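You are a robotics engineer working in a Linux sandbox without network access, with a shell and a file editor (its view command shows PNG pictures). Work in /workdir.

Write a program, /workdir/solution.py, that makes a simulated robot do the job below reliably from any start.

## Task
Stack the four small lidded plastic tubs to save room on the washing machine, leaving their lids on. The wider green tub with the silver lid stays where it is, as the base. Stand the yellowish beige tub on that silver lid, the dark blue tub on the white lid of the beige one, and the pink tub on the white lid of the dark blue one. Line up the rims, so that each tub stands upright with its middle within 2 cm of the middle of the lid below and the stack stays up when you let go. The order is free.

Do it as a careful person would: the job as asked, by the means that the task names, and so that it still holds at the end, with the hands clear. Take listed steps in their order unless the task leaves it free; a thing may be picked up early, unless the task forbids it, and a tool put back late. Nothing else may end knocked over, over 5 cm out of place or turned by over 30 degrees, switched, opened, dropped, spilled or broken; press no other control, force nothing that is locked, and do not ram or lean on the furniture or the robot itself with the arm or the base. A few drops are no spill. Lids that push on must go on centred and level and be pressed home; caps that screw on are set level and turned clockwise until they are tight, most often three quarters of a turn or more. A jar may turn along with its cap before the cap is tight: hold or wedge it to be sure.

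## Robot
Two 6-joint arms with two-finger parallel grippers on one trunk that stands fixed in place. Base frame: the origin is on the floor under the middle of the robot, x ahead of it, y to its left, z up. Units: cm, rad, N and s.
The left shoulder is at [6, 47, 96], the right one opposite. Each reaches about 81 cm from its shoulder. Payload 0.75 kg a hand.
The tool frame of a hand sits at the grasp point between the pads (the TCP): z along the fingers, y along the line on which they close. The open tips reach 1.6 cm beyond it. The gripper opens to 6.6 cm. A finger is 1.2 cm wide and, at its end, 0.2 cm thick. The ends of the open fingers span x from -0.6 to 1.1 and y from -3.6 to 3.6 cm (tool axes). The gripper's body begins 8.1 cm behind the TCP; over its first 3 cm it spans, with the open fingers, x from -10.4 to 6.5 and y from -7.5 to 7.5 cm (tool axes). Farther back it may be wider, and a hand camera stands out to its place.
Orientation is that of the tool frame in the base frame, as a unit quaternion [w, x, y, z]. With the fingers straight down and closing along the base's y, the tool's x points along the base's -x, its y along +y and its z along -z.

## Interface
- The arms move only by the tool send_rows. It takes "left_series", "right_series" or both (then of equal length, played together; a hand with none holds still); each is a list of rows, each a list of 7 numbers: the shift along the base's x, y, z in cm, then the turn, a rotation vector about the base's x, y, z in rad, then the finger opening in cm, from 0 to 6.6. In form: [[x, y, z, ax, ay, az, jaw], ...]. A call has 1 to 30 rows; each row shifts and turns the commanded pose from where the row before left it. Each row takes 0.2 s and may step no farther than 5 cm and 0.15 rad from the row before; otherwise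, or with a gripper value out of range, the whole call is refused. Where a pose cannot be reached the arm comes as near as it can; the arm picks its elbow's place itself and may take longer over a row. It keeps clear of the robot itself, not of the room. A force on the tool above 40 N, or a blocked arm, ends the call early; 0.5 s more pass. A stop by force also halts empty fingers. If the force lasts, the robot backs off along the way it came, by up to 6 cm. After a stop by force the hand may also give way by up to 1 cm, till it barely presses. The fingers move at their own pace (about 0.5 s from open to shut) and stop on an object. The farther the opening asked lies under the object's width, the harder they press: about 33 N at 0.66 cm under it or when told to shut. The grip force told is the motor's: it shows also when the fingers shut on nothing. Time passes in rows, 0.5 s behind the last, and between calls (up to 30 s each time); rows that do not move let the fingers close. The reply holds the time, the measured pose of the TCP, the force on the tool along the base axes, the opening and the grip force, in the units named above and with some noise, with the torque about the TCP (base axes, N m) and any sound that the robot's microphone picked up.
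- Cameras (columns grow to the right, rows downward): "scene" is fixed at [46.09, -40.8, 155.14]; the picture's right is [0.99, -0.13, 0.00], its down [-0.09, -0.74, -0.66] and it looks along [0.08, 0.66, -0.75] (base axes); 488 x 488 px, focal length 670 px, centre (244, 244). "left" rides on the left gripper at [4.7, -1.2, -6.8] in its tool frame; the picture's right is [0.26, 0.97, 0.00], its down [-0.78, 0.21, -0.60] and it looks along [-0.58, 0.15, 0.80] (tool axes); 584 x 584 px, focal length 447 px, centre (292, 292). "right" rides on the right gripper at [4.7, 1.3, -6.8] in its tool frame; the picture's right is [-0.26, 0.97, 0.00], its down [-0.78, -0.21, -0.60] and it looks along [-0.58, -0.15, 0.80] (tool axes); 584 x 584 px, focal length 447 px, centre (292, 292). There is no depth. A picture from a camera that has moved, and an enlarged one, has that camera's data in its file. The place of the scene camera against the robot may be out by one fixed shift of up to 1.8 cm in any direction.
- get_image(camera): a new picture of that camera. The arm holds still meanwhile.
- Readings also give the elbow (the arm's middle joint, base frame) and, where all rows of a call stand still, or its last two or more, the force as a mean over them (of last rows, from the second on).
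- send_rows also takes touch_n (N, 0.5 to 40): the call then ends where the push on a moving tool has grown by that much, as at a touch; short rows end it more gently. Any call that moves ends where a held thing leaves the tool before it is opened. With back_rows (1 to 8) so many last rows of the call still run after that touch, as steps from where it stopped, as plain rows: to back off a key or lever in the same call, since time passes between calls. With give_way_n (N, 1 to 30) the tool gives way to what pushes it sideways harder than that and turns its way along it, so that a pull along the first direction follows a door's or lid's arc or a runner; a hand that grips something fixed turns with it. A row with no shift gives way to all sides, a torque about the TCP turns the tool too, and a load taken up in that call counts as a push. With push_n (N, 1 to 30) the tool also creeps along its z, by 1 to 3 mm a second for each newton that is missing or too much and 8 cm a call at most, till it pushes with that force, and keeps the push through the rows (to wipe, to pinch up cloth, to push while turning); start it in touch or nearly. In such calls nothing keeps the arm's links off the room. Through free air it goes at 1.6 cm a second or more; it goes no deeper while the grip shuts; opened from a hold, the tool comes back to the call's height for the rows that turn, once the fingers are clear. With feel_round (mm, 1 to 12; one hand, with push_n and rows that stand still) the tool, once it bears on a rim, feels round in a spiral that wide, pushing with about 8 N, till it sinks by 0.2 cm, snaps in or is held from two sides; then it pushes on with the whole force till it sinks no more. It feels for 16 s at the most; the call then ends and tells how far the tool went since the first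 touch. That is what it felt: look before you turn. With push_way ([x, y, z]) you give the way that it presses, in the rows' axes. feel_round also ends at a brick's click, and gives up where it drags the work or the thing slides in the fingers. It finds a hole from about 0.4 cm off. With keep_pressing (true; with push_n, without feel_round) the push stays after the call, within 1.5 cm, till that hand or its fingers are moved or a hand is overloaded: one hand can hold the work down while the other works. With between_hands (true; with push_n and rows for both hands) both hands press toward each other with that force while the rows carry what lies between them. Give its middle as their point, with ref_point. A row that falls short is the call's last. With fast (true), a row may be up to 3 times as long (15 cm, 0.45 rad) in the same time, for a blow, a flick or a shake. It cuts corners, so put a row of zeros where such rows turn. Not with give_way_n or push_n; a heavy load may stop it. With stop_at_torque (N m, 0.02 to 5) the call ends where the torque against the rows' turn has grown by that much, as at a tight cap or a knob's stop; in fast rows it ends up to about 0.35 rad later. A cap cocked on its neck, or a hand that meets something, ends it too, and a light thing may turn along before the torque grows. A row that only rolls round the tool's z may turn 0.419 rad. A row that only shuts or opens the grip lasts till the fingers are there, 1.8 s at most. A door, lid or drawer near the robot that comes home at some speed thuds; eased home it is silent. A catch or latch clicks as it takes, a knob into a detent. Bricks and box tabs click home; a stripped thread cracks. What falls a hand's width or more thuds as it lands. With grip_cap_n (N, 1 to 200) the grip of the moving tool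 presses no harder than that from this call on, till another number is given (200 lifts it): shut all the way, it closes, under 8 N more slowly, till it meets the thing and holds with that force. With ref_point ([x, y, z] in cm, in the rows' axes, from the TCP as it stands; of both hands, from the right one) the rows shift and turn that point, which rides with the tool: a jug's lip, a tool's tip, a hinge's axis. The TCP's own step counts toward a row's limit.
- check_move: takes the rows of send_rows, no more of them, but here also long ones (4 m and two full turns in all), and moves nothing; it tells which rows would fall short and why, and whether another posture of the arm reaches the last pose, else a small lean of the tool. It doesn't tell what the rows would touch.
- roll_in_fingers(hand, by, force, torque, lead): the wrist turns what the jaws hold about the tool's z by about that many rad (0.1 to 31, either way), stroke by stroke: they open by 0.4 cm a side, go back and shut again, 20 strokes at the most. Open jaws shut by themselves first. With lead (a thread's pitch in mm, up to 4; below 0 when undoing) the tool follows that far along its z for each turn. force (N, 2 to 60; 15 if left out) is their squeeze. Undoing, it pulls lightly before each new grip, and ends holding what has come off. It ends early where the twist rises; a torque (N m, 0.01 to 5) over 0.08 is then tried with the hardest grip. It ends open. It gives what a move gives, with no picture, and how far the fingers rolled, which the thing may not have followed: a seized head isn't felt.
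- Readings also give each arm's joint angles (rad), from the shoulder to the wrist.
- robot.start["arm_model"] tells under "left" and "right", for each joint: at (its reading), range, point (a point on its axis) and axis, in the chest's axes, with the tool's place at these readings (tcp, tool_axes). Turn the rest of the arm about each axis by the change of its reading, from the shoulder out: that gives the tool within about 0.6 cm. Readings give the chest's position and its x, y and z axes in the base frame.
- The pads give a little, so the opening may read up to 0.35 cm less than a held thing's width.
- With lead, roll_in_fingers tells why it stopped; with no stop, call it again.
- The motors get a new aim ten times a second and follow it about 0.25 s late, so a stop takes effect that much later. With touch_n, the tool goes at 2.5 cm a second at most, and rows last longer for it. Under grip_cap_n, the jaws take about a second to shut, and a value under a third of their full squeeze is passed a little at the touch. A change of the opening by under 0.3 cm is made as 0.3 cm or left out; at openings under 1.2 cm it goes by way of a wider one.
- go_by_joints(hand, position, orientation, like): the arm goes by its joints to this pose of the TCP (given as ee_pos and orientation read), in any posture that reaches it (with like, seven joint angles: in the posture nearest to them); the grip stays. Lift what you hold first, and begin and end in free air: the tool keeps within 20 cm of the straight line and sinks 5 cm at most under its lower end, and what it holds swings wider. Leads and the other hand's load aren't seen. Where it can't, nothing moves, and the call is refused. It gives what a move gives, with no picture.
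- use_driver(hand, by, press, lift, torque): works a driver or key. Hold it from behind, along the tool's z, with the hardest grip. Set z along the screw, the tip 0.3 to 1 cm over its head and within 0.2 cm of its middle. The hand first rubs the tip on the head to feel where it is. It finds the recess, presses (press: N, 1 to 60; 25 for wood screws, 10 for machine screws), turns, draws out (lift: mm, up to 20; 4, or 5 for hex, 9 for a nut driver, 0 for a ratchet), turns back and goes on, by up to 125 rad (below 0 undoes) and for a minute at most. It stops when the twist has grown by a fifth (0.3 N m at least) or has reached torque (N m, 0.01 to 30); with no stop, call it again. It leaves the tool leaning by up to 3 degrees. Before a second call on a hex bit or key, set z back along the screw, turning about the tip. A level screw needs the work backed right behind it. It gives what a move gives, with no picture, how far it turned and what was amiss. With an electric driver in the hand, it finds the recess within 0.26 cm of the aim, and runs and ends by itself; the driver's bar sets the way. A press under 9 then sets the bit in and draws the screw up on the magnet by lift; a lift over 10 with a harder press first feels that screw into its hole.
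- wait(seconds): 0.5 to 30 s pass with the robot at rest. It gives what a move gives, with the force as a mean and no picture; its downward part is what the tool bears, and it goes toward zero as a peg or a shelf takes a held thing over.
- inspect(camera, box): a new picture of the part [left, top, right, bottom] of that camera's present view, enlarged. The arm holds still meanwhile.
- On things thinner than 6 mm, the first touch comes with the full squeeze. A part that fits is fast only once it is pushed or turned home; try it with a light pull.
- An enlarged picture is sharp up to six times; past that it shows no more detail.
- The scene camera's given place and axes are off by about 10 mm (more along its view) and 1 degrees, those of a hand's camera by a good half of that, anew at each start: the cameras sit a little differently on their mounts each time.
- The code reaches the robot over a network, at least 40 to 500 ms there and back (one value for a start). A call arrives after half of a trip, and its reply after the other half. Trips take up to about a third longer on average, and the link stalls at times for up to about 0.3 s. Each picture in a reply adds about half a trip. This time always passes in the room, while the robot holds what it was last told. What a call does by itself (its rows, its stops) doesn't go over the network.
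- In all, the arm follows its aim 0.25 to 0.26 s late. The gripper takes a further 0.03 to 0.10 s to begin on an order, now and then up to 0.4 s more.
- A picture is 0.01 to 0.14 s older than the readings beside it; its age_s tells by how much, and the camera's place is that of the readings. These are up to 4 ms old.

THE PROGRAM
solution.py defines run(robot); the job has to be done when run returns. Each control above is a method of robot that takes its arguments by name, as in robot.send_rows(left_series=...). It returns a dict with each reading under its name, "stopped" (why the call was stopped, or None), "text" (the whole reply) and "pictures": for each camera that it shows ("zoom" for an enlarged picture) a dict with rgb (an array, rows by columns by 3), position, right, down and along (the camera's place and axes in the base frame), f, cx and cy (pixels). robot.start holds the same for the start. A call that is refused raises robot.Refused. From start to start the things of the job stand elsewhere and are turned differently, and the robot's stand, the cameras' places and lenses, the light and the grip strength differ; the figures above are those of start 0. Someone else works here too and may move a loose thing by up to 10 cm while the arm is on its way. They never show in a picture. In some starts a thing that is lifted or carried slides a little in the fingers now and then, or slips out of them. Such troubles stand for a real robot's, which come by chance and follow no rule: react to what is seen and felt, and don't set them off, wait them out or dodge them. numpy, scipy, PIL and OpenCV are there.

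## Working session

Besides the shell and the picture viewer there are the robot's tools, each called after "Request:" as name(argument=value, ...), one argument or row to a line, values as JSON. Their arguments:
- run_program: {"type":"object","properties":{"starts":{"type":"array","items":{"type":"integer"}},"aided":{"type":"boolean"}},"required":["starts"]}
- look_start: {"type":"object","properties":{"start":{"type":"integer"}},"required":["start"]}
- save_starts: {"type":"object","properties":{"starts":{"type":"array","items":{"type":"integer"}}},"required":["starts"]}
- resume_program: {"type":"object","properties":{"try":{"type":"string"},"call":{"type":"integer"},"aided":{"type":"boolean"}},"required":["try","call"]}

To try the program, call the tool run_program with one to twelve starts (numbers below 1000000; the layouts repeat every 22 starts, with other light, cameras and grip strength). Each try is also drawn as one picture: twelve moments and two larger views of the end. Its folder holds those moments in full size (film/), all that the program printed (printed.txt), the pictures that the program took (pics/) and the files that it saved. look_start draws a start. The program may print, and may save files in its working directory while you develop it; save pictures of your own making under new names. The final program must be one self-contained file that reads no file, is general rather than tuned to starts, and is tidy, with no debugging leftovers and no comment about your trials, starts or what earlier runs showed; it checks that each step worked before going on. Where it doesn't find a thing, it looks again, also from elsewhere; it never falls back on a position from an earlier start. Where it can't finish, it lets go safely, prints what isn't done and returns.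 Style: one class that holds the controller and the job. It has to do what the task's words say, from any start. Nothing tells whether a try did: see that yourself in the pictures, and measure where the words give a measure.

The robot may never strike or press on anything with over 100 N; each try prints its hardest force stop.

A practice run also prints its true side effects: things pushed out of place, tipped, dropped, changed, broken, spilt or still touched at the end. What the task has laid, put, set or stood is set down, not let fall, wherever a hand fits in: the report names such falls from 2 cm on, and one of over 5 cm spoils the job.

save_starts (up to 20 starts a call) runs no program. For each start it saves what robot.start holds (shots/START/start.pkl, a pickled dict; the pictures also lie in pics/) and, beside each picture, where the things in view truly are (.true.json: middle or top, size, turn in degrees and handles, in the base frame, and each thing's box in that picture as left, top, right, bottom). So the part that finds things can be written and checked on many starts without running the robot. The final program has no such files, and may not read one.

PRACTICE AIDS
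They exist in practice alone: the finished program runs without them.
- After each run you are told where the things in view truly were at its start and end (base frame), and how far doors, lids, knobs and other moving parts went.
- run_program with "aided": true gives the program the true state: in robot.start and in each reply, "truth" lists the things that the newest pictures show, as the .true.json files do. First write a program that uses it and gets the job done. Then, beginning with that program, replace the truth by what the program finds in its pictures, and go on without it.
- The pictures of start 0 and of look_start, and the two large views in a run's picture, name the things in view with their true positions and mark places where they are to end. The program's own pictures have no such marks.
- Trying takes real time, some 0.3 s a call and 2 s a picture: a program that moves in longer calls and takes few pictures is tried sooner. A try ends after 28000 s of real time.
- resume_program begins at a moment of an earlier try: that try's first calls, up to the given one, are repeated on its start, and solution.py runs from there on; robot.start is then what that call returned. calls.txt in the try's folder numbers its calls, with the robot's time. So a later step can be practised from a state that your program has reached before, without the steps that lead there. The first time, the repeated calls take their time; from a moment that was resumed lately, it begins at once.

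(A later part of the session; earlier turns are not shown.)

Request:
run_program(
  starts=[10,0,6,14],
  aided=true,
)

```text
start 10: the program ran to its end; ended at 153 s after 75 calls; force stops 6, the hardest at 40 N; side effects: jar is still touched; jar does not stay where it was left; picture: runs/007_start10/film.png
truly, at the start (base frame, cm): body butter jar middle [55.3, -10.0, 87.5], turned 90.0 degrees; clay mask lid middle [57.3, 3.0, 89.8], turned 90.0 degrees; night cream jar middle [55.3, 16.0, 87.0], turned 90.0 degrees; body butter lid middle [55.3, -10.0, 90.8], turned 90.0 degrees; sugar scrub jar middle [45.3, -2.0, 87.0], turned 90.0 degrees; night cream lid middle [55.3, 16.0, 89.8], turned 90.0 degrees; dosing cup middle [44.9, -23.0, 88.5], turned 90.0 degrees; sugar scrub lid middle [45.3, -2.0, 89.8], turned 90.0 degrees; washing machine power button middle [42.0, -20.0, 76.0], slid to -0.0 (shut 0.0, open 0.2); washing machine program dial middle [41.2, -4.5, 77.6], turned to -0.0 degrees (shut 0.0, open 315.0); tumble dryer start button middle [40.0, 32.5, 76.0], slid to -0.0 (shut 0.0, open 0.2); washing machine soap drawer middle [50.3, 13.6, 77.0], slid to 0.0 (shut 0.0, open 20.0); clay mask jar middle [57.3, 3.0, 87.0], turned 90.0 degrees; washing machine start button middle [42.0, -30.5, 76.0], slid to -0.0 (shut 0.0, open 0.2); tumble dryer power button middle [40.0, 43.0, 76.0], slid to -0.0 (shut 0.0, open 0.2); jug of liquid wash middle [64.9, -23.0, 91.5], turned -90.0 degrees
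truly, at the end (base frame, cm): body butter jar middle [56.5, 1.9, 97.3], turned 99.0 degrees; clay mask lid middle [57.3, 3.0, 89.8], turned 90.0 degrees; night cream jar middle [55.3, 16.0, 87.0], turned 90.0 degrees; body butter lid middle [56.6, 2.0, 100.5], turned 99.0 degrees; sugar scrub jar middle [45.3, -2.0, 87.0], turned 90.0 degrees; night cream lid middle [55.3, 16.0, 89.8], turned 90.0 degrees; clay mask jar middle [57.3, 3.0, 87.0], turned 90.0 degrees; sugar scrub lid middle [45.3, -2.0, 89.8], turned 90.0 degrees; washing machine soap drawer middle [50.3, 13.6, 77.0], slid to 0.0 (shut 0.0, open 20.0); washing machine program dial middle [41.2, -4.5, 77.6], turned to -0.0 degrees (shut 0.0, open 315.0); jug of liquid wash middle [64.9, -23.0, 91.5], turned -90.0 degrees; limescale remover spray middle [85.6, 1.0, 98.5], turned -90.0 degrees; dosing cup middle [44.9, -23.0, 88.5], turned 90.0 degrees; limescale remover spray trigger middle [85.6, 4.7, 107.5], turned to -0.0 degrees (shut 0.0, open 20.0); glass cleaner spray middle [85.6, 17.0, 98.5], turned -90.0 degrees; washing machine power button middle [42.0, -20.0, 76.0], slid to -0.0 (shut 0.0, open 0.2)
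truly, parts that move: washing machine power button slides from 0 (shut) to 2 (open) mm: -0 at the start, -0 to -0 on the way, -0 at the end; washing machine program dial turns from 0 (shut) to 315 (open) degrees: -0 at the start, -0 to -0 on the way, -0 at the end; tumble dryer start button slides from 0 (shut) to 2 (open) mm: -0 at the start, -0 to -0 on the way, -0 at the end; washing machine soap drawer slides from 0 (shut) to 200 (open) mm: 0 at the start, 0 to 0 on the way, 0 at the end; washing machine start button slides from 0 (shut) to 2 (open) mm: -0 at the start, -0 to -0 on the way, -0 at the end; tumble dryer power button slides from 0 (shut) to 2 (open) mm: -0 at the start, -0 to -0 on the way, -0 at the end; limescale remover spray trigger turns from 0 (shut) to 20 (open) degrees: -0 at the start, -0 to -0 on the way, -0 at the end; washer tap lever turns from 0 (shut) to 90 (open) degrees: -0 at the start, -0 to -0 on the way, -0 at the end
Setback: the right arm was stopped in row 12 (right hand): the force on the tool passed its limit at 40 N (the readings are from after the stop); the commanded pose is now the measured one.
Setback: the right arm was stopped in row 4 (right hand): the force on the tool passed its limit at 40 N (the readings are from after the stop); the commanded pose is now the measured one.
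Setback: the right arm was stopped in row 9 (right hand): the force on the tool passed its limit at 40 N (the readings are from after the stop); the commanded pose is now the measured one.
Setback: the right arm was stopped in row 11 (right hand): the force on the tool passed its limit at 40 N (the readings are from after the stop); the commanded pose is now the measured one.
Setback: the right arm was stopped in row 23 (right hand): the force on the tool passed its limit at 40 N (the readings are from after the stop); the commanded pose is now the measured one.
k)
         ~~~~~~~~~~~~^^^^^^^^^^^^^^^^^^^^^^^^^^^^^^^
  File "solution.py", line 739, in move
    self.follow(arm, in_turns(path, pace / 30), free)
    ~~~~~~~~~~~^^^^^^^^^^^^^^^^^^^^^^^^^^^^^^^^^^^^^^
  File "solution.py", line 762, in follow
    self.send(arm, rows)
    ~~~~~~~~~^^^^^^^^^^^
  File "solution.py", line 774, in send
    raise Setback(f"the {arm.side} arm was {reply['stopped']}")
<run_path>.Setback: the right arm was stopped in row 11 (right hand): the force on the tool passed its limit at 40 N (the readings are from after the stop); the commanded pose is now the measured one

start 0: the program ran to its end; ended at 172 s after 81 calls; force stops 2, the hardest at 40 N; side effects: dose cup tipped; dose cup was pushed out of place; picture: runs/007_start0/film.png
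truly, at the start (base frame, cm): body butter jar middle [62.3, -10.0, 87.5], turned 90.0 degrees; clay mask lid middle [64.3, 3.0, 89.8], turned 90.0 degrees; night cream jar middle [62.3, 16.0, 87.0], turned 90.0 degrees; body butter lid middle [62.3, -10.0, 90.8], turned 90.0 degrees; sugar scrub jar middle [52.3, -2.0, 87.0], turned 90.0 degrees; night cream lid middle [62.3, 16.0, 89.8], turned 90.0 degrees; dosing cup middle [51.9, -23.0, 88.5], turned 90.0 degrees; sugar scrub lid middle [52.3, -2.0, 89.8], turned 90.0 degrees; washing machine program dial middle [36.2, -4.5, 77.6], turned to -0.0 degrees (shut 0.0, open 315.0); washing machine power button middle [37.0, -20.0, 76.0], slid to -0.0 (shut 0.0, open 0.2); washing machine start button middle [37.0, -30.5, 76.0], slid to -0.0 (shut 0.0, open 0.2); washing machine soap drawer middle [45.3, 13.6, 77.0], slid to 0.0 (shut 0.0, open 20.0); tumble dryer start button middle [35.0, 32.5, 76.0], slid to -0.0 (shut 0.0, open 0.2); tumble dryer power button middle [35.0, 43.0, 76.0], slid to -0.0 (shut 0.0, open 0.2); clay mask jar middle [64.3, 3.0, 87.0], turned 90.0 degrees; jug of liquid wash middle [71.9, -23.0, 91.5], turned -90.0 degrees
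truly, at the end (base frame, cm): body butter jar middle [64.3, 2.4, 93.0], turned 105.0 degrees; clay mask lid middle [64.2, 3.0, 89.8], turned 90.0 degrees; night cream jar middle [62.3, 16.0, 87.0], turned 90.0 degrees; body butter lid middle [64.3, 2.4, 96.3], turned 105.0 degrees; sugar scrub jar middle [52.3, -2.0, 87.0], turned 90.0 degrees; night cream lid middle [62.3, 16.0, 89.8], turned 90.0 degrees; clay mask jar middle [64.2, 3.0, 87.0], turned 90.0 degrees; sugar scrub lid middle [52.3, -2.0, 89.8], turned 90.0 degrees; limescale remover spray middle [80.6, 1.0, 98.5], turned -90.0 degrees; limescale remover spray trigger middle [80.6, 4.7, 107.5], turned to -0.0 degrees (shut 0.0, open 20.0); glass cleaner spray middle [80.6, 17.0, 98.5], turned -90.0 degrees; glass cleaner spray trigger middle [80.6, 20.7, 107.5], turned to -0.0 degrees (shut 0.0, open 20.0); jug of liquid wash middle [71.9, -23.0, 91.5], turned -90.0 degrees; washing machine plug middle [93.4, 12.0, 102.0], turned -90.0 degrees; washing machine cord middle [91.6, 7.4, 88.7]; washing machine soap drawer middle [45.3, 13.6, 77.0], slid to 0.0 (shut 0.0, open 20.0)
truly, parts that move: washing machine program dial turns from 0 (shut) to 315 (open) degrees: -0 at the start, -0 to -0 on the way, -0 at the end; washing machine power button slides from 0 (shut) to 2 (open) mm: -0 at the start, -0 to -0 on the way, -0 at the end; washing machine start button slides from 0 (shut) to 2 (open) mm: -0 at the start, -0 to -0 on the way, -0 at the end; washing machine soap drawer slides from 0 (shut) to 200 (open) mm: 0 at the start, 0 to 0 on the way, 0 at the end; tumble dryer start button slides from 0 (shut) to 2 (open) mm: -0 at the start, -0 to -0 on the way, -0 at the end; tumble dryer power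 button slides from 0 (shut) to 2 (open) mm: -0 at the start, -0 to -0 on the way, -0 at the end; glass cleaner spray trigger turns from 0 (shut) to 20 (open) degrees: -0 at the start, -0 to -0 on the way, -0 at the end; limescale remover spray trigger turns from 0 (shut) to 20 (open) degrees: -0 at the start, -0 to -0 on the way, -0 at the end
Setback: the right arm was stopped in row 30 (right hand): the force on the tool passed its limit at 40 N (the readings are from after the stop); the commanded pose is now the measured one.
k)
         ~~~~~~~~~~~~^^^^^^^^^^^^^^^^^^^^^^^^^^^^^^^
  File "solution.py", line 739, in move
    self.follow(arm, in_turns(path, pace / 30), free)
    ~~~~~~~~~~~^^^^^^^^^^^^^^^^^^^^^^^^^^^^^^^^^^^^^^
  File "solution.py", line 762, in follow
    self.send(arm, rows)
    ~~~~~~~~~^^^^^^^^^^^
  File "solution.py", line 774, in send
    raise Setback(f"the {arm.side} arm was {reply['stopped']}")
<run_path>.Setback: the right arm was stopped in row 23 (right hand): the force on the tool passed its limit at 40 N (the readings are from after the stop); the commanded pose is now the measured one

start 6: the program ran to its end; ended at 932 s after 406 calls; force stops 0; side effects: dose cup tipped; dose cup was pushed out of place; picture: runs/007_start6/film.png
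truly, at the start (base frame, cm): body butter jar middle [63.5, -20.0, 87.5], turned 90.0 degrees; clay mask lid middle [65.5, -7.0, 89.8], turned 90.0 degrees; night cream jar middle [63.5, 6.0, 87.0], turned 90.0 degrees; body butter lid middle [63.5, -20.0, 90.8], turned 90.0 degrees; sugar scrub jar middle [53.5, -12.0, 87.0], turned 90.0 degrees; night cream lid middle [63.5, 6.0, 89.8], turned 90.0 degrees; washing machine soap drawer middle [45.3, 3.6, 77.0], slid to 0.0 (shut 0.0, open 20.0); sugar scrub lid middle [53.5, -12.0, 89.8], turned 90.0 degrees; tumble dryer start button middle [35.0, 22.5, 76.0], slid to -0.0 (shut 0.0, open 0.2); washing machine program dial middle [36.2, -14.5, 77.6], turned to -0.0 degrees (shut 0.0, open 315.0); tumble dryer power button middle [35.0, 33.0, 76.0], slid to -0.0 (shut 0.0, open 0.2); clay mask jar middle [65.5, -7.0, 87.0], turned 90.0 degrees
truly, at the end (base frame, cm): body butter jar middle [65.7, -6.9, 93.0], turned 97.0 degrees; clay mask lid middle [65.5, -7.0, 89.8], turned 90.0 degrees; night cream jar middle [65.7, -6.7, 99.0], turned 67.0 degrees; body butter lid middle [65.7, -6.9, 96.3], turned 97.0 degrees; sugar scrub jar middle [65.8, -6.5, 104.4], turned 88.0 degrees; night cream lid middle [65.7, -6.7, 101.7], turned 67.0 degrees; dosing cup middle [45.9, -37.8, 87.8], turned -13.0 degrees; sugar scrub lid middle [65.8, -6.5, 107.2], turned 88.0 degrees; washing machine program dial middle [36.2, -14.5, 77.6], turned to -0.0 degrees (shut 0.0, open 315.0); washing machine soap drawer middle [45.3, 3.6, 77.0], slid to 0.0 (shut 0.0, open 20.0); clay mask jar middle [65.5, -7.0, 87.0], turned 90.0 degrees; jug of liquid wash middle [73.1, -33.0, 91.5], turned -90.0 degrees; glass cleaner spray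 trigger middle [80.6, 10.7, 107.5], turned to -0.0 degrees (shut 0.0, open 20.0); glass cleaner spray middle [80.6, 7.0, 98.5], turned -90.0 degrees; hand-wash bowl middle [74.6, 35.0, 90.1], turned 90.0 degrees; limescale remover spray trigger middle [80.6, -5.3, 107.5], turned to -0.0 degrees (shut 0.0, open 20.0)
truly, parts that move: washing machine soap drawer slides from 0 (shut) to 200 (open) mm: 0 at the start, 0 to 0 on the way, 0 at the end; tumble dryer start button slides from 0 (shut) to 2 (open) mm: -0 at the start, -0 to -0 on the way, -0 at the end; washing machine program dial turns from 0 (shut) to 315 (open) degrees: -0 at the start, -0 to -0 on the way, -0 at the end; tumble dryer power button slides from 0 (shut) to 2 (open) mm: -0 at the start, -0 to -0 on the way, -0 at the end; glass cleaner spray trigger turns from 0 (shut) to 20 (open) degrees: -0 at the start, -0 to -0 on the way, -0 at the end; limescale remover spray trigger turns from 0 (shut) to 20 (open) degrees: -0 at the start, -0 to -0 on the way, -0 at the end; washer tap lever turns from 0 (shut) to 90 (open) degrees: -0 at the start, -0 to -0 on the way, -0 at the end
Setback: the beige tub is not where it was.
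Setback: the beige tub is not where it was.
Setback: the beige tub is not where it was.
Setback: the beige tub is not where it was.
Setback: the beige tub is not where it was.
Setback: the beige tub is not where it was.
beige on green: 0.40 cm off
blue on beige: 0.16 cm off
pink on blue: 0.09 cm off

start 14: the program ran to its end; ended at 208 s after 136 calls; force stops 0; side effects: none; picture: runs/007_start14/film.png
truly, at the start (base frame, cm): body butter jar middle [50.1, -10.0, 87.5], turned 90.0 degrees; clay mask lid middle [52.1, 3.0, 89.8], turned 90.0 degrees; night cream jar middle [50.1, 16.0, 87.0], turned 90.0 degrees; body butter lid middle [50.1, -10.0, 90.8], turned 90.0 degrees; sugar scrub jar middle [40.1, -2.0, 87.0], turned 90.0 degrees; night cream lid middle [50.1, 16.0, 89.8], turned 90.0 degrees; sugar scrub lid middle [40.1, -2.0, 89.8], turned 90.0 degrees; clay mask jar middle [52.1, 3.0, 87.0], turned 90.0 degrees; washing machine soap drawer middle [45.3, 13.6, 77.0], slid to 0.0 (shut 0.0, open 20.0); tumble dryer start button middle [35.0, 32.5, 76.0], slid to -0.0 (shut 0.0, open 0.2); washing machine program dial middle [36.2, -4.5, 77.6], turned to -0.0 degrees (shut 0.0, open 315.0); tap spout middle [76.5, -70.0, 113.0], turned to 0.0 degrees (shut 0.0, open 60.0); dosing cup middle [39.7, -23.0, 88.5], turned 90.0 degrees
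truly, at the end (base frame, cm): body butter jar middle [52.2, 3.2, 93.0], turned 96.0 degrees; clay mask lid middle [52.1, 3.0, 89.8], turned 90.0 degrees; night cream jar middle [52.0, 3.0, 99.0], turned 82.0 degrees; body butter lid middle [52.2, 3.2, 96.3], turned 96.0 degrees; sugar scrub jar middle [52.0, 3.0, 104.4], turned 82.0 degrees; night cream lid middle [52.0, 3.0, 101.7], turned 82.0 degrees; dosing cup middle [39.7, -23.0, 88.5], turned 90.0 degrees; sugar scrub lid middle [52.0, 3.0, 107.2], turned 82.0 degrees; washing machine power button middle [37.0, -20.0, 76.0], slid to -0.0 (shut 0.0, open 0.2); jug of liquid wash middle [59.7, -23.0, 91.5], turned -90.0 degrees; washing machine program dial middle [36.2, -4.5, 77.6], turned to -0.0 degrees (shut 0.0, open 315.0); washing machine soap drawer middle [45.3, 13.6, 77.0], slid to 0.0 (shut 0.0, open 20.0); clay mask jar middle [52.1, 3.0, 87.0], turned 90.0 degrees
truly, parts that move: washing machine soap drawer slides from 0 (shut) to 200 (open) mm: 0 at the start, 0 to 0 on the way, 0 at the end; tumble dryer start button slides from 0 (shut) to 2 (open) mm: -0 at the start, -0 to -0 on the way, -0 at the end; washing machine program dial turns from 0 (shut) to 315 (open) degrees: -0 at the start, -0 to -0 on the way, -0 at the end; tap spout turns from 0 (shut) to 60 (open) degrees: 0 at the start, 0 to 0 on the way, 0 at the end; glass cleaner spray trigger turns from 0 (shut) to 20 (open) degrees: -0 at the start, -0 to -0 on the way, -0 at the end; washing machine power button slides from 0 (shut) to 2 (open) mm: -0 at the start, -0 to -0 on the way, -0 at the end; washing machine start button slides from 0 (shut) to 2 (open) mm: -0 at the start, -0 to -0 on the way, -0 at the end; limescale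 remover spray trigger turns from 0 (shut) to 20 (open) degrees: -0 at the start, -0 to -0 on the way, -0 at the end
beige on green: 0.18 cm off
blue on beige: 0.28 cm off
pink on blue: 0.01 cm off
```

```bash
cd /workdir; wc -l dev/main.py dev/tail.py; sed -n 1,420p dev/main.py
```

```text
 1038 dev/main.py
   63 dev/tail.py
 1101 total
"""Stack the beige, dark blue and pink tubs on the green one.

The tubs' outlines are fitted in the pictures, and a Kalman filter turns these fits into the places of the tubs and
the errors of the arms and cameras. One hand carries a tub while the camera of the other one watches.
Units: cm, rad, N.
"""
from types import SimpleNamespace as Record

import cv2
import numpy as np
from scipy import ndimage
from scipy.spatial.transform import Rotation

UP = np.array([0.0, 0.0, 1.0])
TCP = np.zeros(3)
SIDES = ("left", "right")

# The tubs in the order of the stack: sizes, height of the grip, and the colour of the body.
TUBS = {
    "green": Record(radius=3.5, body=4.0, height=5.5, grip=3.0, hue=-104.0, shade=(0.12, 0.95)),
    "beige": Record(radius=3.0, body=5.0, height=6.5, grip=3.8, hue=-62.0, shade=(0.2, 1.4)),
    "blue": Record(radius=3.0, body=4.0, height=5.5, grip=3.1, hue=105.0, shade=(0.03, 0.65)),
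    "pink": Record(radius=3.0, body=4.0, height=5.5, grip=3.1, hue=4.0, shade=(0.2, 1.5)),
}
ROUNDING = 0.31
FOOT, WALL, SKIRT, LID = range(4)
WASHER_HEIGHT = 85.0

# The arm. Each joint sags under its command and trails it by its play; both grow as the upper arm leans out.
JOINTS = [0, 1, 3, 4, 5, 6]
WAIST, SHOULDER, ELBOW, FOREARM, WRIST, ROLL = range(6)
LEAST_ELBOW, STRETCHED_ELBOW = 0.38, 1.0
SAG = np.radians([0.0, 0.85, 0.35, 0.0, 0.3, 0.0])
PLAY = np.radians([0.08, 0.5, 0.5, 0.0, 0.1, 0.1])
LEANING = np.radians([0.0, 1.1, 0.0, 0.0, 0.0, 0.0])

# The gripper in its tool frame: the outline of a shut finger as the hand camera sees it, and boxes round its parts.
FINGER = np.array([[1.87, 2.17, -3.3], [0.88, 0.114, 1.53], [0.87, -0.023, 1.54], [-0.09, -0.043, 1.5],
                   [-1.96, 0.464, -3.8]])
GRIPPER = [((-0.6, 1.1), (3.3, 3.9), (0.0, 1.6)), ((-1.3, 1.5), (3.3, 5.0), (-2.0, -1.0)),
           ((-2.0, 2.0), (3.3, 6.3), (-5.0, -3.0)), ((-2.0, 2.0), (3.3, 7.5), (-8.0, -6.5)),
           ((-3.0, 3.5), (0.0, 7.5), (-11.0, -8.0)), ((3.5, 6.5), (0.0, 2.8), (-10.0, -8.0)),
           ((-10.4, -3.0), (0.0, 3.5), (-13.0, -7.0)), ((-3.5, 3.5), (0.0, 4.0), (-22.0, -11.0))]
OPEN = 6.6
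SQUEEZE = 20.0

STAND_OFF = 4.5
HOVER = 6.0
TILTS = np.radians(np.arange(20, 66, 3))
LINED_UP = 1.1
MOST_TRANSFERS = 16


class Setback(Exception):
    """A step did not go as planned."""


# ---------------------------------------------------------------- geometry

def unit(vector):
    return vector / np.linalg.norm(vector, axis=-1, keepdims=True)


def turn(vector):
    return cv2.Rodrigues(np.asarray(vector, float))[0]


def turn_vector(matrix):
    return Rotation.from_matrix(matrix).as_rotvec()


def skew(v):
    return np.array([[0.0, -v[2], v[1]], [v[2], 0.0, -v[0]], [-v[1], v[0], 0.0]])


def axes_along(axis):
    """Some axes whose z is this one."""
    side = unit(np.cross(axis, np.eye(3)[np.abs(axis).argmin()]))
    return np.column_stack([np.cross(side, axis), side, axis])


def attach(frame, position, axes=np.eye(3)):
    """A frame that rides on another. A frame's gain tells how it shifts and turns with the filter's state."""
    lever = frame.axes @ position
    gain = frame.gain.copy()
    gain[:3] -= skew(lever) @ frame.gain[3:]
    return Record(position=frame.position + lever, axes=frame.axes @ axes, gain=gain)


def arm_pose(arm, angles):
    """The tool's frame at these joint angles by the arm's model, with its gain by the joints."""
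    rotation, shift = np.eye(3), arm.chest
    points, axes = [], []
    for angle, point, axis in zip(angles - arm.at, arm.points, arm.axes):
        points.append(rotation @ point + shift)
        axes.append(rotation @ axis)
        step = turn(axis * angle)
        shift = shift + rotation @ (point - step @ point)
        rotation = rotation @ step
    position = rotation @ arm.tcp + shift
    gain = np.vstack([np.cross(axes, position - np.array(points)).T, np.transpose(axes)])
    return Record(position=position, axes=rotation @ arm.tool_axes, gain=gain)


def trail(arm, angles, going):
    """By how much the joints' readings exceed their commands while they go this way (1, -1, or 0 at rest)."""
    leaning = LEANING * np.sin(angles[SHOULDER] + 0.2)
    return arm.sag + leaning - going * (arm.play + leaning)


def in_turns(path, most):
    """The path with shoulder and elbow taking turns, the rising one first, where they oppose near full stretch.

    Their friction together would read as a force on the tool there that is enough to stop the arm."""
    result = [path[0]]
    for a, b in zip(path, path[1:]):
        change = b - a
        if change[SHOULDER] * change[ELBOW] < 0 and min(a[ELBOW], b[ELBOW]) < STRETCHED_ELBOW:
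            count = int(abs(change[ELBOW]) / most) + 1
            rise = np.zeros(6)
            rising = SHOULDER if change[SHOULDER] < 0 else ELBOW
            rise[[rising, WRIST]] = change[rising] / count * np.array([1, -1])
            for k in range(count):
                result += [a + change * k / count + rise, a + change * (k + 1) / count]
        else:
            result.append(b)
    return result


def upward(tilt):
    """Which way is up, in the axes of a tool whose fingers are tilted forward from straight down."""
    return np.array([-np.sin(tilt), 0.0, -np.cos(tilt)])


def outward(arm, position):
    return unit((position - arm.shoulder) * (1, 1, 0))


def box_points(boxes, spacing=2.0):
    """Points all through the boxes and through their mirror images in y."""
    grids = [np.meshgrid(*(np.linspace(low, high, 1 + int(np.ceil((high - low) / spacing))) for low, high in box))
             for box in boxes]
    points = np.vstack([np.stack(grid, axis=-1).reshape(-1, 3) for grid in grids])
    return np.vstack([points, points * (1, -1, 1)])


def along_path(waypoints, spacing):
    parts = [np.linspace(a, b, 2 + int(np.linalg.norm(b - a) / spacing)) for a, b in zip(waypoints, waypoints[1:])]
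    return np.vstack(parts)


# ---------------------------------------------------------------- pictures

def make_view(picture):
    """A picture with its white balance taken out, and with the dark, colourless robot marked as not free."""
    rgb = np.asarray(picture["rgb"], np.float32)
    logs = np.log(cv2.GaussianBlur(rgb, (0, 0), 1.0) + 4.0)
    chroma = logs[..., [0, 2]] - logs[..., [1]]
    grey = np.exp(logs).mean(axis=2)
    few, level = chroma[::4, ::4], grey[::4, ::4]
    pale = (level > np.percentile(level, 60)) & (np.linalg.norm(few, axis=2) < 0.28)
    if pale.sum() > 200:
        chroma = chroma - np.median(few[pale], axis=0)
    vivid, shade = np.linalg.norm(chroma, axis=2), grey / np.percentile(level, 85)
    brush = np.ones((7, 7), np.uint8)
    robot = cv2.morphologyEx(((shade < 0.36) & (vivid < 0.25)).astype(np.uint8), cv2.MORPH_OPEN, brush)
    axes = np.column_stack([picture[key] for key in ("right", "down", "along")])
    return Record(rgb=cv2.GaussianBlur(rgb, (0, 0), 0.7), vivid=vivid, shade=shade, colours={},
                  hue=np.degrees(np.arctan2(chroma[..., 1], chroma[..., 0])),
                  free=1 - cv2.dilate(robot, brush).astype(np.float32),
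                  f=float(picture["f"]), centre=np.array([picture["cx"], picture["cy"]]) - 0.5,
                  position=np.array(picture["position"], float), axes=Rotation.from_matrix(axes).as_matrix())


def sample(image, pixels):
    flat = pixels.reshape(-1, pixels.shape[-2], 2).astype(np.float32)
    values = cv2.remap(image, flat, None, cv2.INTER_LINEAR, borderMode=cv2.BORDER_REPLICATE)
    return values.reshape(pixels.shape[:-1] + image.shape[2:])


def project(view, points):
    return points[..., :2] / np.maximum(points[..., 2:], 0.5) * view.f + view.centre


def inside(view, pixels, margin=3):
    return ((pixels > margin) & (pixels < np.array(view.free.shape[::-1]) - 1 - margin)).all(axis=-1)


def visible(view, pixels):
    return inside(view, pixels) & (sample(view.free, pixels) > 0.99)


def colour_map(view, name):
    """How much each pixel looks like the body of this tub, from 0 to 1."""
    if name not in view.colours:
        tub = TUBS[name]
        off_hue = np.abs((view.hue - tub.hue + 180) % 360 - 180)
        likeness = (np.clip((27 - off_hue) / 12, 0, 1) * np.clip((view.vivid - 0.08) / 0.09, 0, 1)
                    * np.clip((1.25 - view.vivid) / 0.3, 0, 1))
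        view.colours[name] = (likeness * (view.shade > tub.shade[0]) * (view.shade < tub.shade[1])).astype(np.float32)
    return view.colours[name]


def bare_map(view):
    """Where the picture shows a pale, even surface with nothing in front of it."""
    smooth = cv2.GaussianBlur(np.log(view.shade), (0, 0), 1.0)
    busy = (view.vivid > 0.11) | (np.hypot(*np.gradient(smooth)) > 0.02) | (view.shade < 0.45)
    busy = cv2.morphologyEx(busy.astype(np.uint8), cv2.MORPH_CLOSE, np.ones((11, 11)))
    _, patches, stats, _ = cv2.connectedComponentsWithStats(1 - busy)
    return ((busy == 0) & (stats[patches, cv2.CC_STAT_AREA] > 0.03 * busy.size)).astype(np.float32)


def peak_offsets(response, offsets):
    """Where each row of responses peaks, finely and as an index."""
    index = np.clip(response.argmax(axis=1), 1, len(offsets) - 2)
    low, mid, high = (response[np.arange(len(index)), index + k] for k in (-1, 0, 1))
    fine = np.clip(0.5 * (low - high) / np.minimum(low - 2 * mid + high, -1e-6), -1, 1)
    return offsets[index] + fine * (offsets[1] - offsets[0]), index


def edge_step(view, points, normals, pivot, found, trust, slack, prior, drift):
    """The shift and turn of an outline that best meet the edges found, what they tell, and what is left of them."""
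    pixels_per_cm = view.f / points[:, 2] / np.linalg.norm(normals[:, :2], axis=1)
    rows = np.hstack([normals, np.cross(points - pivot, normals)]) * pixels_per_cm[:, None]
    move = np.zeros(6)
    for _ in range(4):
        weight = trust / (1 + ((found - rows @ move) / slack) ** 2) ** 2
        information = rows.T @ (rows * weight[:, None])
        move = np.linalg.solve(information + prior, rows.T @ (weight * found) - prior @ drift)
    return move, information, found - rows @ move


# ---------------------------------------------------------------- tubs and fingers in a picture (camera axes)

def facing(foot, axis):
    """The ways from a tub's axis to the camera and across, and the camera's distance from it and height along it."""
    height = -foot @ axis
    across = -foot - height * axis
    distance = max(np.linalg.norm(across), 1e-6)
    return across / distance, np.cross(axis, across / distance), distance, height


def tub_outline(name, foot, axis):
    """Points of the edges that a tub shows, their outward normals, and which part of the tub they belong to."""
    tub = TUBS[name]
    radius, lid_radius, skirt, top = tub.radius - 0.037, tub.radius + 0.026, tub.body + 0.117, tub.height - 0.06
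    near, side, distance, height = facing(foot, axis)
    angles = np.linspace(-np.pi, np.pi, 72, endpoint=False)
    out = np.outer(np.cos(angles), near) + np.outer(np.sin(angles), side)
    parts = []
    for kind, ring, level, way in ((FOOT, radius - ROUNDING, ROUNDING, -1),
                                   (LID, lid_radius - ROUNDING, top - ROUNDING, 1)):
        a, b = ring - distance * np.cos(angles), level - height
        for sign in (-1, 1):
            slope = np.arctan2(b, a) + sign * np.arccos(np.clip(-ROUNDING / np.hypot(a, b), -1, 1))
            keep = (np.cos(slope) > 0) & (way * np.sin(slope) > 0)
            normals = (np.cos(slope)[:, None] * out + np.outer(np.sin(slope), axis))[keep]
            parts.append((foot + level * axis + ring * out[keep] + ROUNDING * normals, normals, kind))
    points = (foot + skirt * axis + lid_radius * out)[distance * np.cos(angles) > lid_radius + 0.1 * distance]
    normals = unit(np.cross(np.cross(axis, points - foot), points))
    parts.append((points, normals * np.sign(normals @ axis)[:, None], SKIRT))
    for kind, ring, levels in ((WALL, radius, np.linspace(0.5, tub.body - 0.3, 14)),
                               (LID, lid_radius, np.linspace(skirt + 0.2, top - 0.4, 4))):
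        for sign in (-1, 1) if distance > ring else ():
            normal = ring / distance * near + sign * np.sqrt(1 - (ring / distance) ** 2) * side
            parts.append((foot + ring * normal + np.outer(levels, axis), np.tile(normal, (len(levels), 1)), kind))
    points, normals = (np.vstack([part[i] for part in parts]) for i in (0, 1))
    kinds = np.concatenate([np.full(len(part[0]), part[2]) for part in parts])
    ahead = points[:, 2] > 1.0
    return points[ahead], normals[ahead], kinds[ahead]


def tub_face(name, foot, axis):
    """Points on the side of a tub's body that faces the camera."""
    tub = TUBS[name]
    near, side, distance, _ = facing(foot, axis)
    angles = np.linspace(-0.85, 0.85, 13) * np.arccos(min(tub.radius / distance, 0.9))
    out = np.outer(np.cos(angles), near) + np.outer(np.sin(angles), side)
    levels = np.linspace(0.5, tub.body - 0.4, 6)
    return (foot + tub.radius * out[:, None] + levels[:, None] * axis).reshape(-1, 3)


def colour_search(view, name, foot, axis, reach):
    """Shift an outline by up to reach, and scale it, to where it best encloses the tub's colour; with its score."""
    colour = colour_map(view, name)
    middle = foot + axis * TUBS[name].body / 2
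    points, normals, kinds = tub_outline(name, foot, axis)
    body = kinds != LID
    if body.sum() < 10 or middle[2] < 3:
        return foot, 0.0
    size = view.f / middle[2]
    step = 0.3 * size * unit(normals[body, :2])
    rim = project(view, points[body])
    inner = np.vstack([project(view, tub_face(name, foot, axis)), rim - step])
    outer = np.vstack([rim + step, rim + 2.5 * step])
    anchor = project(view, middle)
    score, shift, scale = -1.0, np.zeros(2), 1.0
    for span in (reach, reach / 4):
        grid = np.linspace(-span, span, 11) * size
        shifts = shift + np.stack(np.meshgrid(grid, grid), axis=-1).reshape(-1, 2)
        for trial in (0.85, 0.92, 1.0, 1.08, 1.17):
            means = []
            for pixels, least in ((inner, 0.4), (outer, 0.2)):
                moved = anchor + (pixels - anchor) * trial + shifts[:, None]
                seen = visible(view, moved)
                means.append((sample(colour, moved) * seen).sum(1) / np.maximum(seen.sum(1), least * len(pixels)))
            scores = means[0] - means[1] - 0.002 * np.linalg.norm(shifts, axis=1) / size - 0.02 * abs(trial - 1)
            if scores.max() > score:
                score, shift, scale = scores.max(), shifts[scores.argmax()], trial
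    ray = np.append((anchor + shift - view.centre) / view.f, 1.0)
    return ray * middle[2] / scale - axis * TUBS[name].body / 2, score


def fit_tub(view, name, foot, axis, reach):
    """Fit a tub near this pose to its colour's border first, then to the sharp edges. None if it is not there."""
    foot, score = colour_search(view, name, foot, axis, reach)
    if score < 0.4:
        return None
    colour = colour_map(view, name)
    half = TUBS[name].height / 2
    middle = foot + half * axis
    first_middle, first_axis = middle, axis
    size = view.f / middle[2]
    prior = np.diag([3.0 ** -2] * 3 + [0.15 ** -2] * 3)
    coarse = [max(0.5 * size, 4)] * 3 + [max(0.25 * size, 3)] * 2
    fine = [max(0.15 * size, 2.5)] * 2 + [max(0.08 * size, 2.0)] * 2 + [1.5] * 3
    for stage, width in enumerate(coarse + fine):
        points, normals, kinds = tub_outline(name, middle - half * axis, axis)
        if len(points) < 20 or middle[2] < 3:
            return None
        pixels, across = project(view, points)[:, None], unit(normals[:, :2])[:, None]
        offsets = np.linspace(-2, 2, 21) * width
        line = pixels + offsets[:, None] * across
        nearness = np.exp(-0.25 * (offsets / width) ** 2)
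        band = across * max(0.1 * size, 1.5)
        border = sum(sample(colour, line - k * band) - sample(colour, line + k * band) for k in (0.5, 1.5)) / 2
        if stage < len(coarse):
            clarity = np.clip(border, 0, 1) * (kinds != LID)[:, None]
            found, index = peak_offsets(clarity * nearness, offsets)
        else:
            beside = [line + k * across[..., ::-1] * (1, -1) for k in (-1.5, 0, 1.5)]
            change = sum(sample(view.rgb, spot + across) - sample(view.rgb, spot - across) for spot in beside) / 3
            change = np.linalg.norm(change, axis=2)
            clarity = change / (change + 15)
            favour = np.where((kinds == LID)[:, None], 1, 0.5 + np.clip(border, 0, 0.5))
            _, index = peak_offsets(np.sqrt(change) * favour * nearness, offsets)
            found, index = peak_offsets(change * (np.abs(np.arange(len(offsets)) - index[:, None]) <= 2), offsets)
        seen = visible(view, line[:, 5:16:5]).all(axis=1)
        clarity = clarity[np.arange(len(index)), index] * seen
        drift = np.concatenate([middle - first_middle, np.cross(first_axis, axis)])
        move, information, error = edge_step(view, points, normals, middle, found,
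                                             (clarity / max(width / 2, 0.8)) ** 2, 0.5 * width, prior, drift)
        middle, axis = middle + move[:3], turn(move[3:]) @ axis
    body = kinds != LID
    met = (np.abs(error) < max(1.2, 0.03 * size)) & (clarity > 0.25)
    edges = met[body].sum() / max(seen[body].sum(), 1)
    if seen[body].sum() < 0.35 * body.sum() or edges < 0.65:
        return None
    return Record(middle=middle, axis=axis, information=information, score=score, edges=edges, seen=seen[body].mean())


def colour_blobs(view, name):
    """Rays to the middles of the largest patches of a tub's colour."""
    mask = cv2.morphologyEx((colour_map(view, name) > 0.5).astype(np.uint8), cv2.MORPH_OPEN, np.ones((3, 3)))
    _, _, stats, middles = cv2.connectedComponentsWithStats(mask)
    areas = stats[1:, cv2.CC_STAT_AREA]
    return [np.append((middles[1 + i] - view.centre) / view.f, 1.0) for i in np.argsort(-areas)[:12] if areas[i] > 40]


def finger_outline(width, position, axes):
    """Points and outward normals of the fingers' edges, for a camera with this pose in the tool frame."""
    points, normals = [], []
    for way in (1, -1):
        corners = ((FINGER + (0, width / 2, 0)) * (1, way, 1) - position) @ axes
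        for a, b, count in zip(corners, corners[1:], (24, 2, 10, 24)):
            points.append(np.linspace(a, b, count + 2)[1:-1])
            normals.append(np.tile(way * unit(np.cross(a, b)), (count, 1)))
    return np.vstack(points), np.vstack(normals)


def fit_fingers(view, width, position, axes):
    """The hand camera's pose in the tool frame, from where it shows the fingers. None if they are not clear."""
    dark = np.clip((0.6 - view.shade) / 0.25, 0, 1).astype(np.float32)
    first_position, first_axes = position, axes
    for span in (1.6, 0.5):
        points, normals = finger_outline(width, position, axes)
        grid = np.linspace(-span, span, 9)
        shifts = np.stack(np.meshgrid(grid, grid, grid), axis=-1).reshape(-1, 3)
        pixels = project(view, points + shifts[:, None])
        band = unit(normals[:, :2]) * span * 10
        contrast = sum(sample(dark, pixels - k * band) - sample(dark, pixels + k * band) for k in (0.4, 1, 2))
        position = position - axes @ shifts[(contrast * inside(view, pixels)).sum(axis=1).argmax()]
    grey = view.rgb.mean(axis=2)
    prior = np.diag([0.7 ** -2] * 3 + [0.012 ** -2] * 3)
    for reach in (16, 10, 6, 4, 3, 2, 2):
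        points, normals = finger_outline(width, position, axes)
        pixels, across = project(view, points), unit(normals[:, :2])[:, None]
        offsets = np.linspace(-reach, reach, 4 * reach + 1)
        line = pixels[:, None] + offsets[:, None] * across
        contrast = sample(grey, line + across) - sample(grey, line - across)
        found, index = peak_offsets(contrast * sample(dark, line - 3 * across), offsets)
        clear = (contrast[np.arange(len(index)), index] > 15) & inside(view, pixels)
        drift = -np.concatenate([(position - first_position) @ axes, turn_vector(first_axes.T @ axes)])
        move, information, error = edge_step(view, points, normals, TCP, found, clear, 0.35 * reach, prior, drift)
        position, axes = position - axes @ move[:3], axes @ turn(-move[3:])
    if (clear & (np.abs(error) < 1.5)).sum() < 0.7 * max(inside(view, pixels).sum(), 40):
        return None
    return Record(position=position, axes=axes, information=information)


# ---------------------------------------------------------------- the controller and the job

class TubStacker:
    def __init__(self, robot):
        self.robot = robot
        self.readings = dict(robot.start)
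        self.arms = {side: self.make_arm(side) for side in SIDES}
        self.gripper = box_points(GRIPPER)
        self.tubs = {}
        self.staged = dict.fromkeys(TUBS, 0)
```

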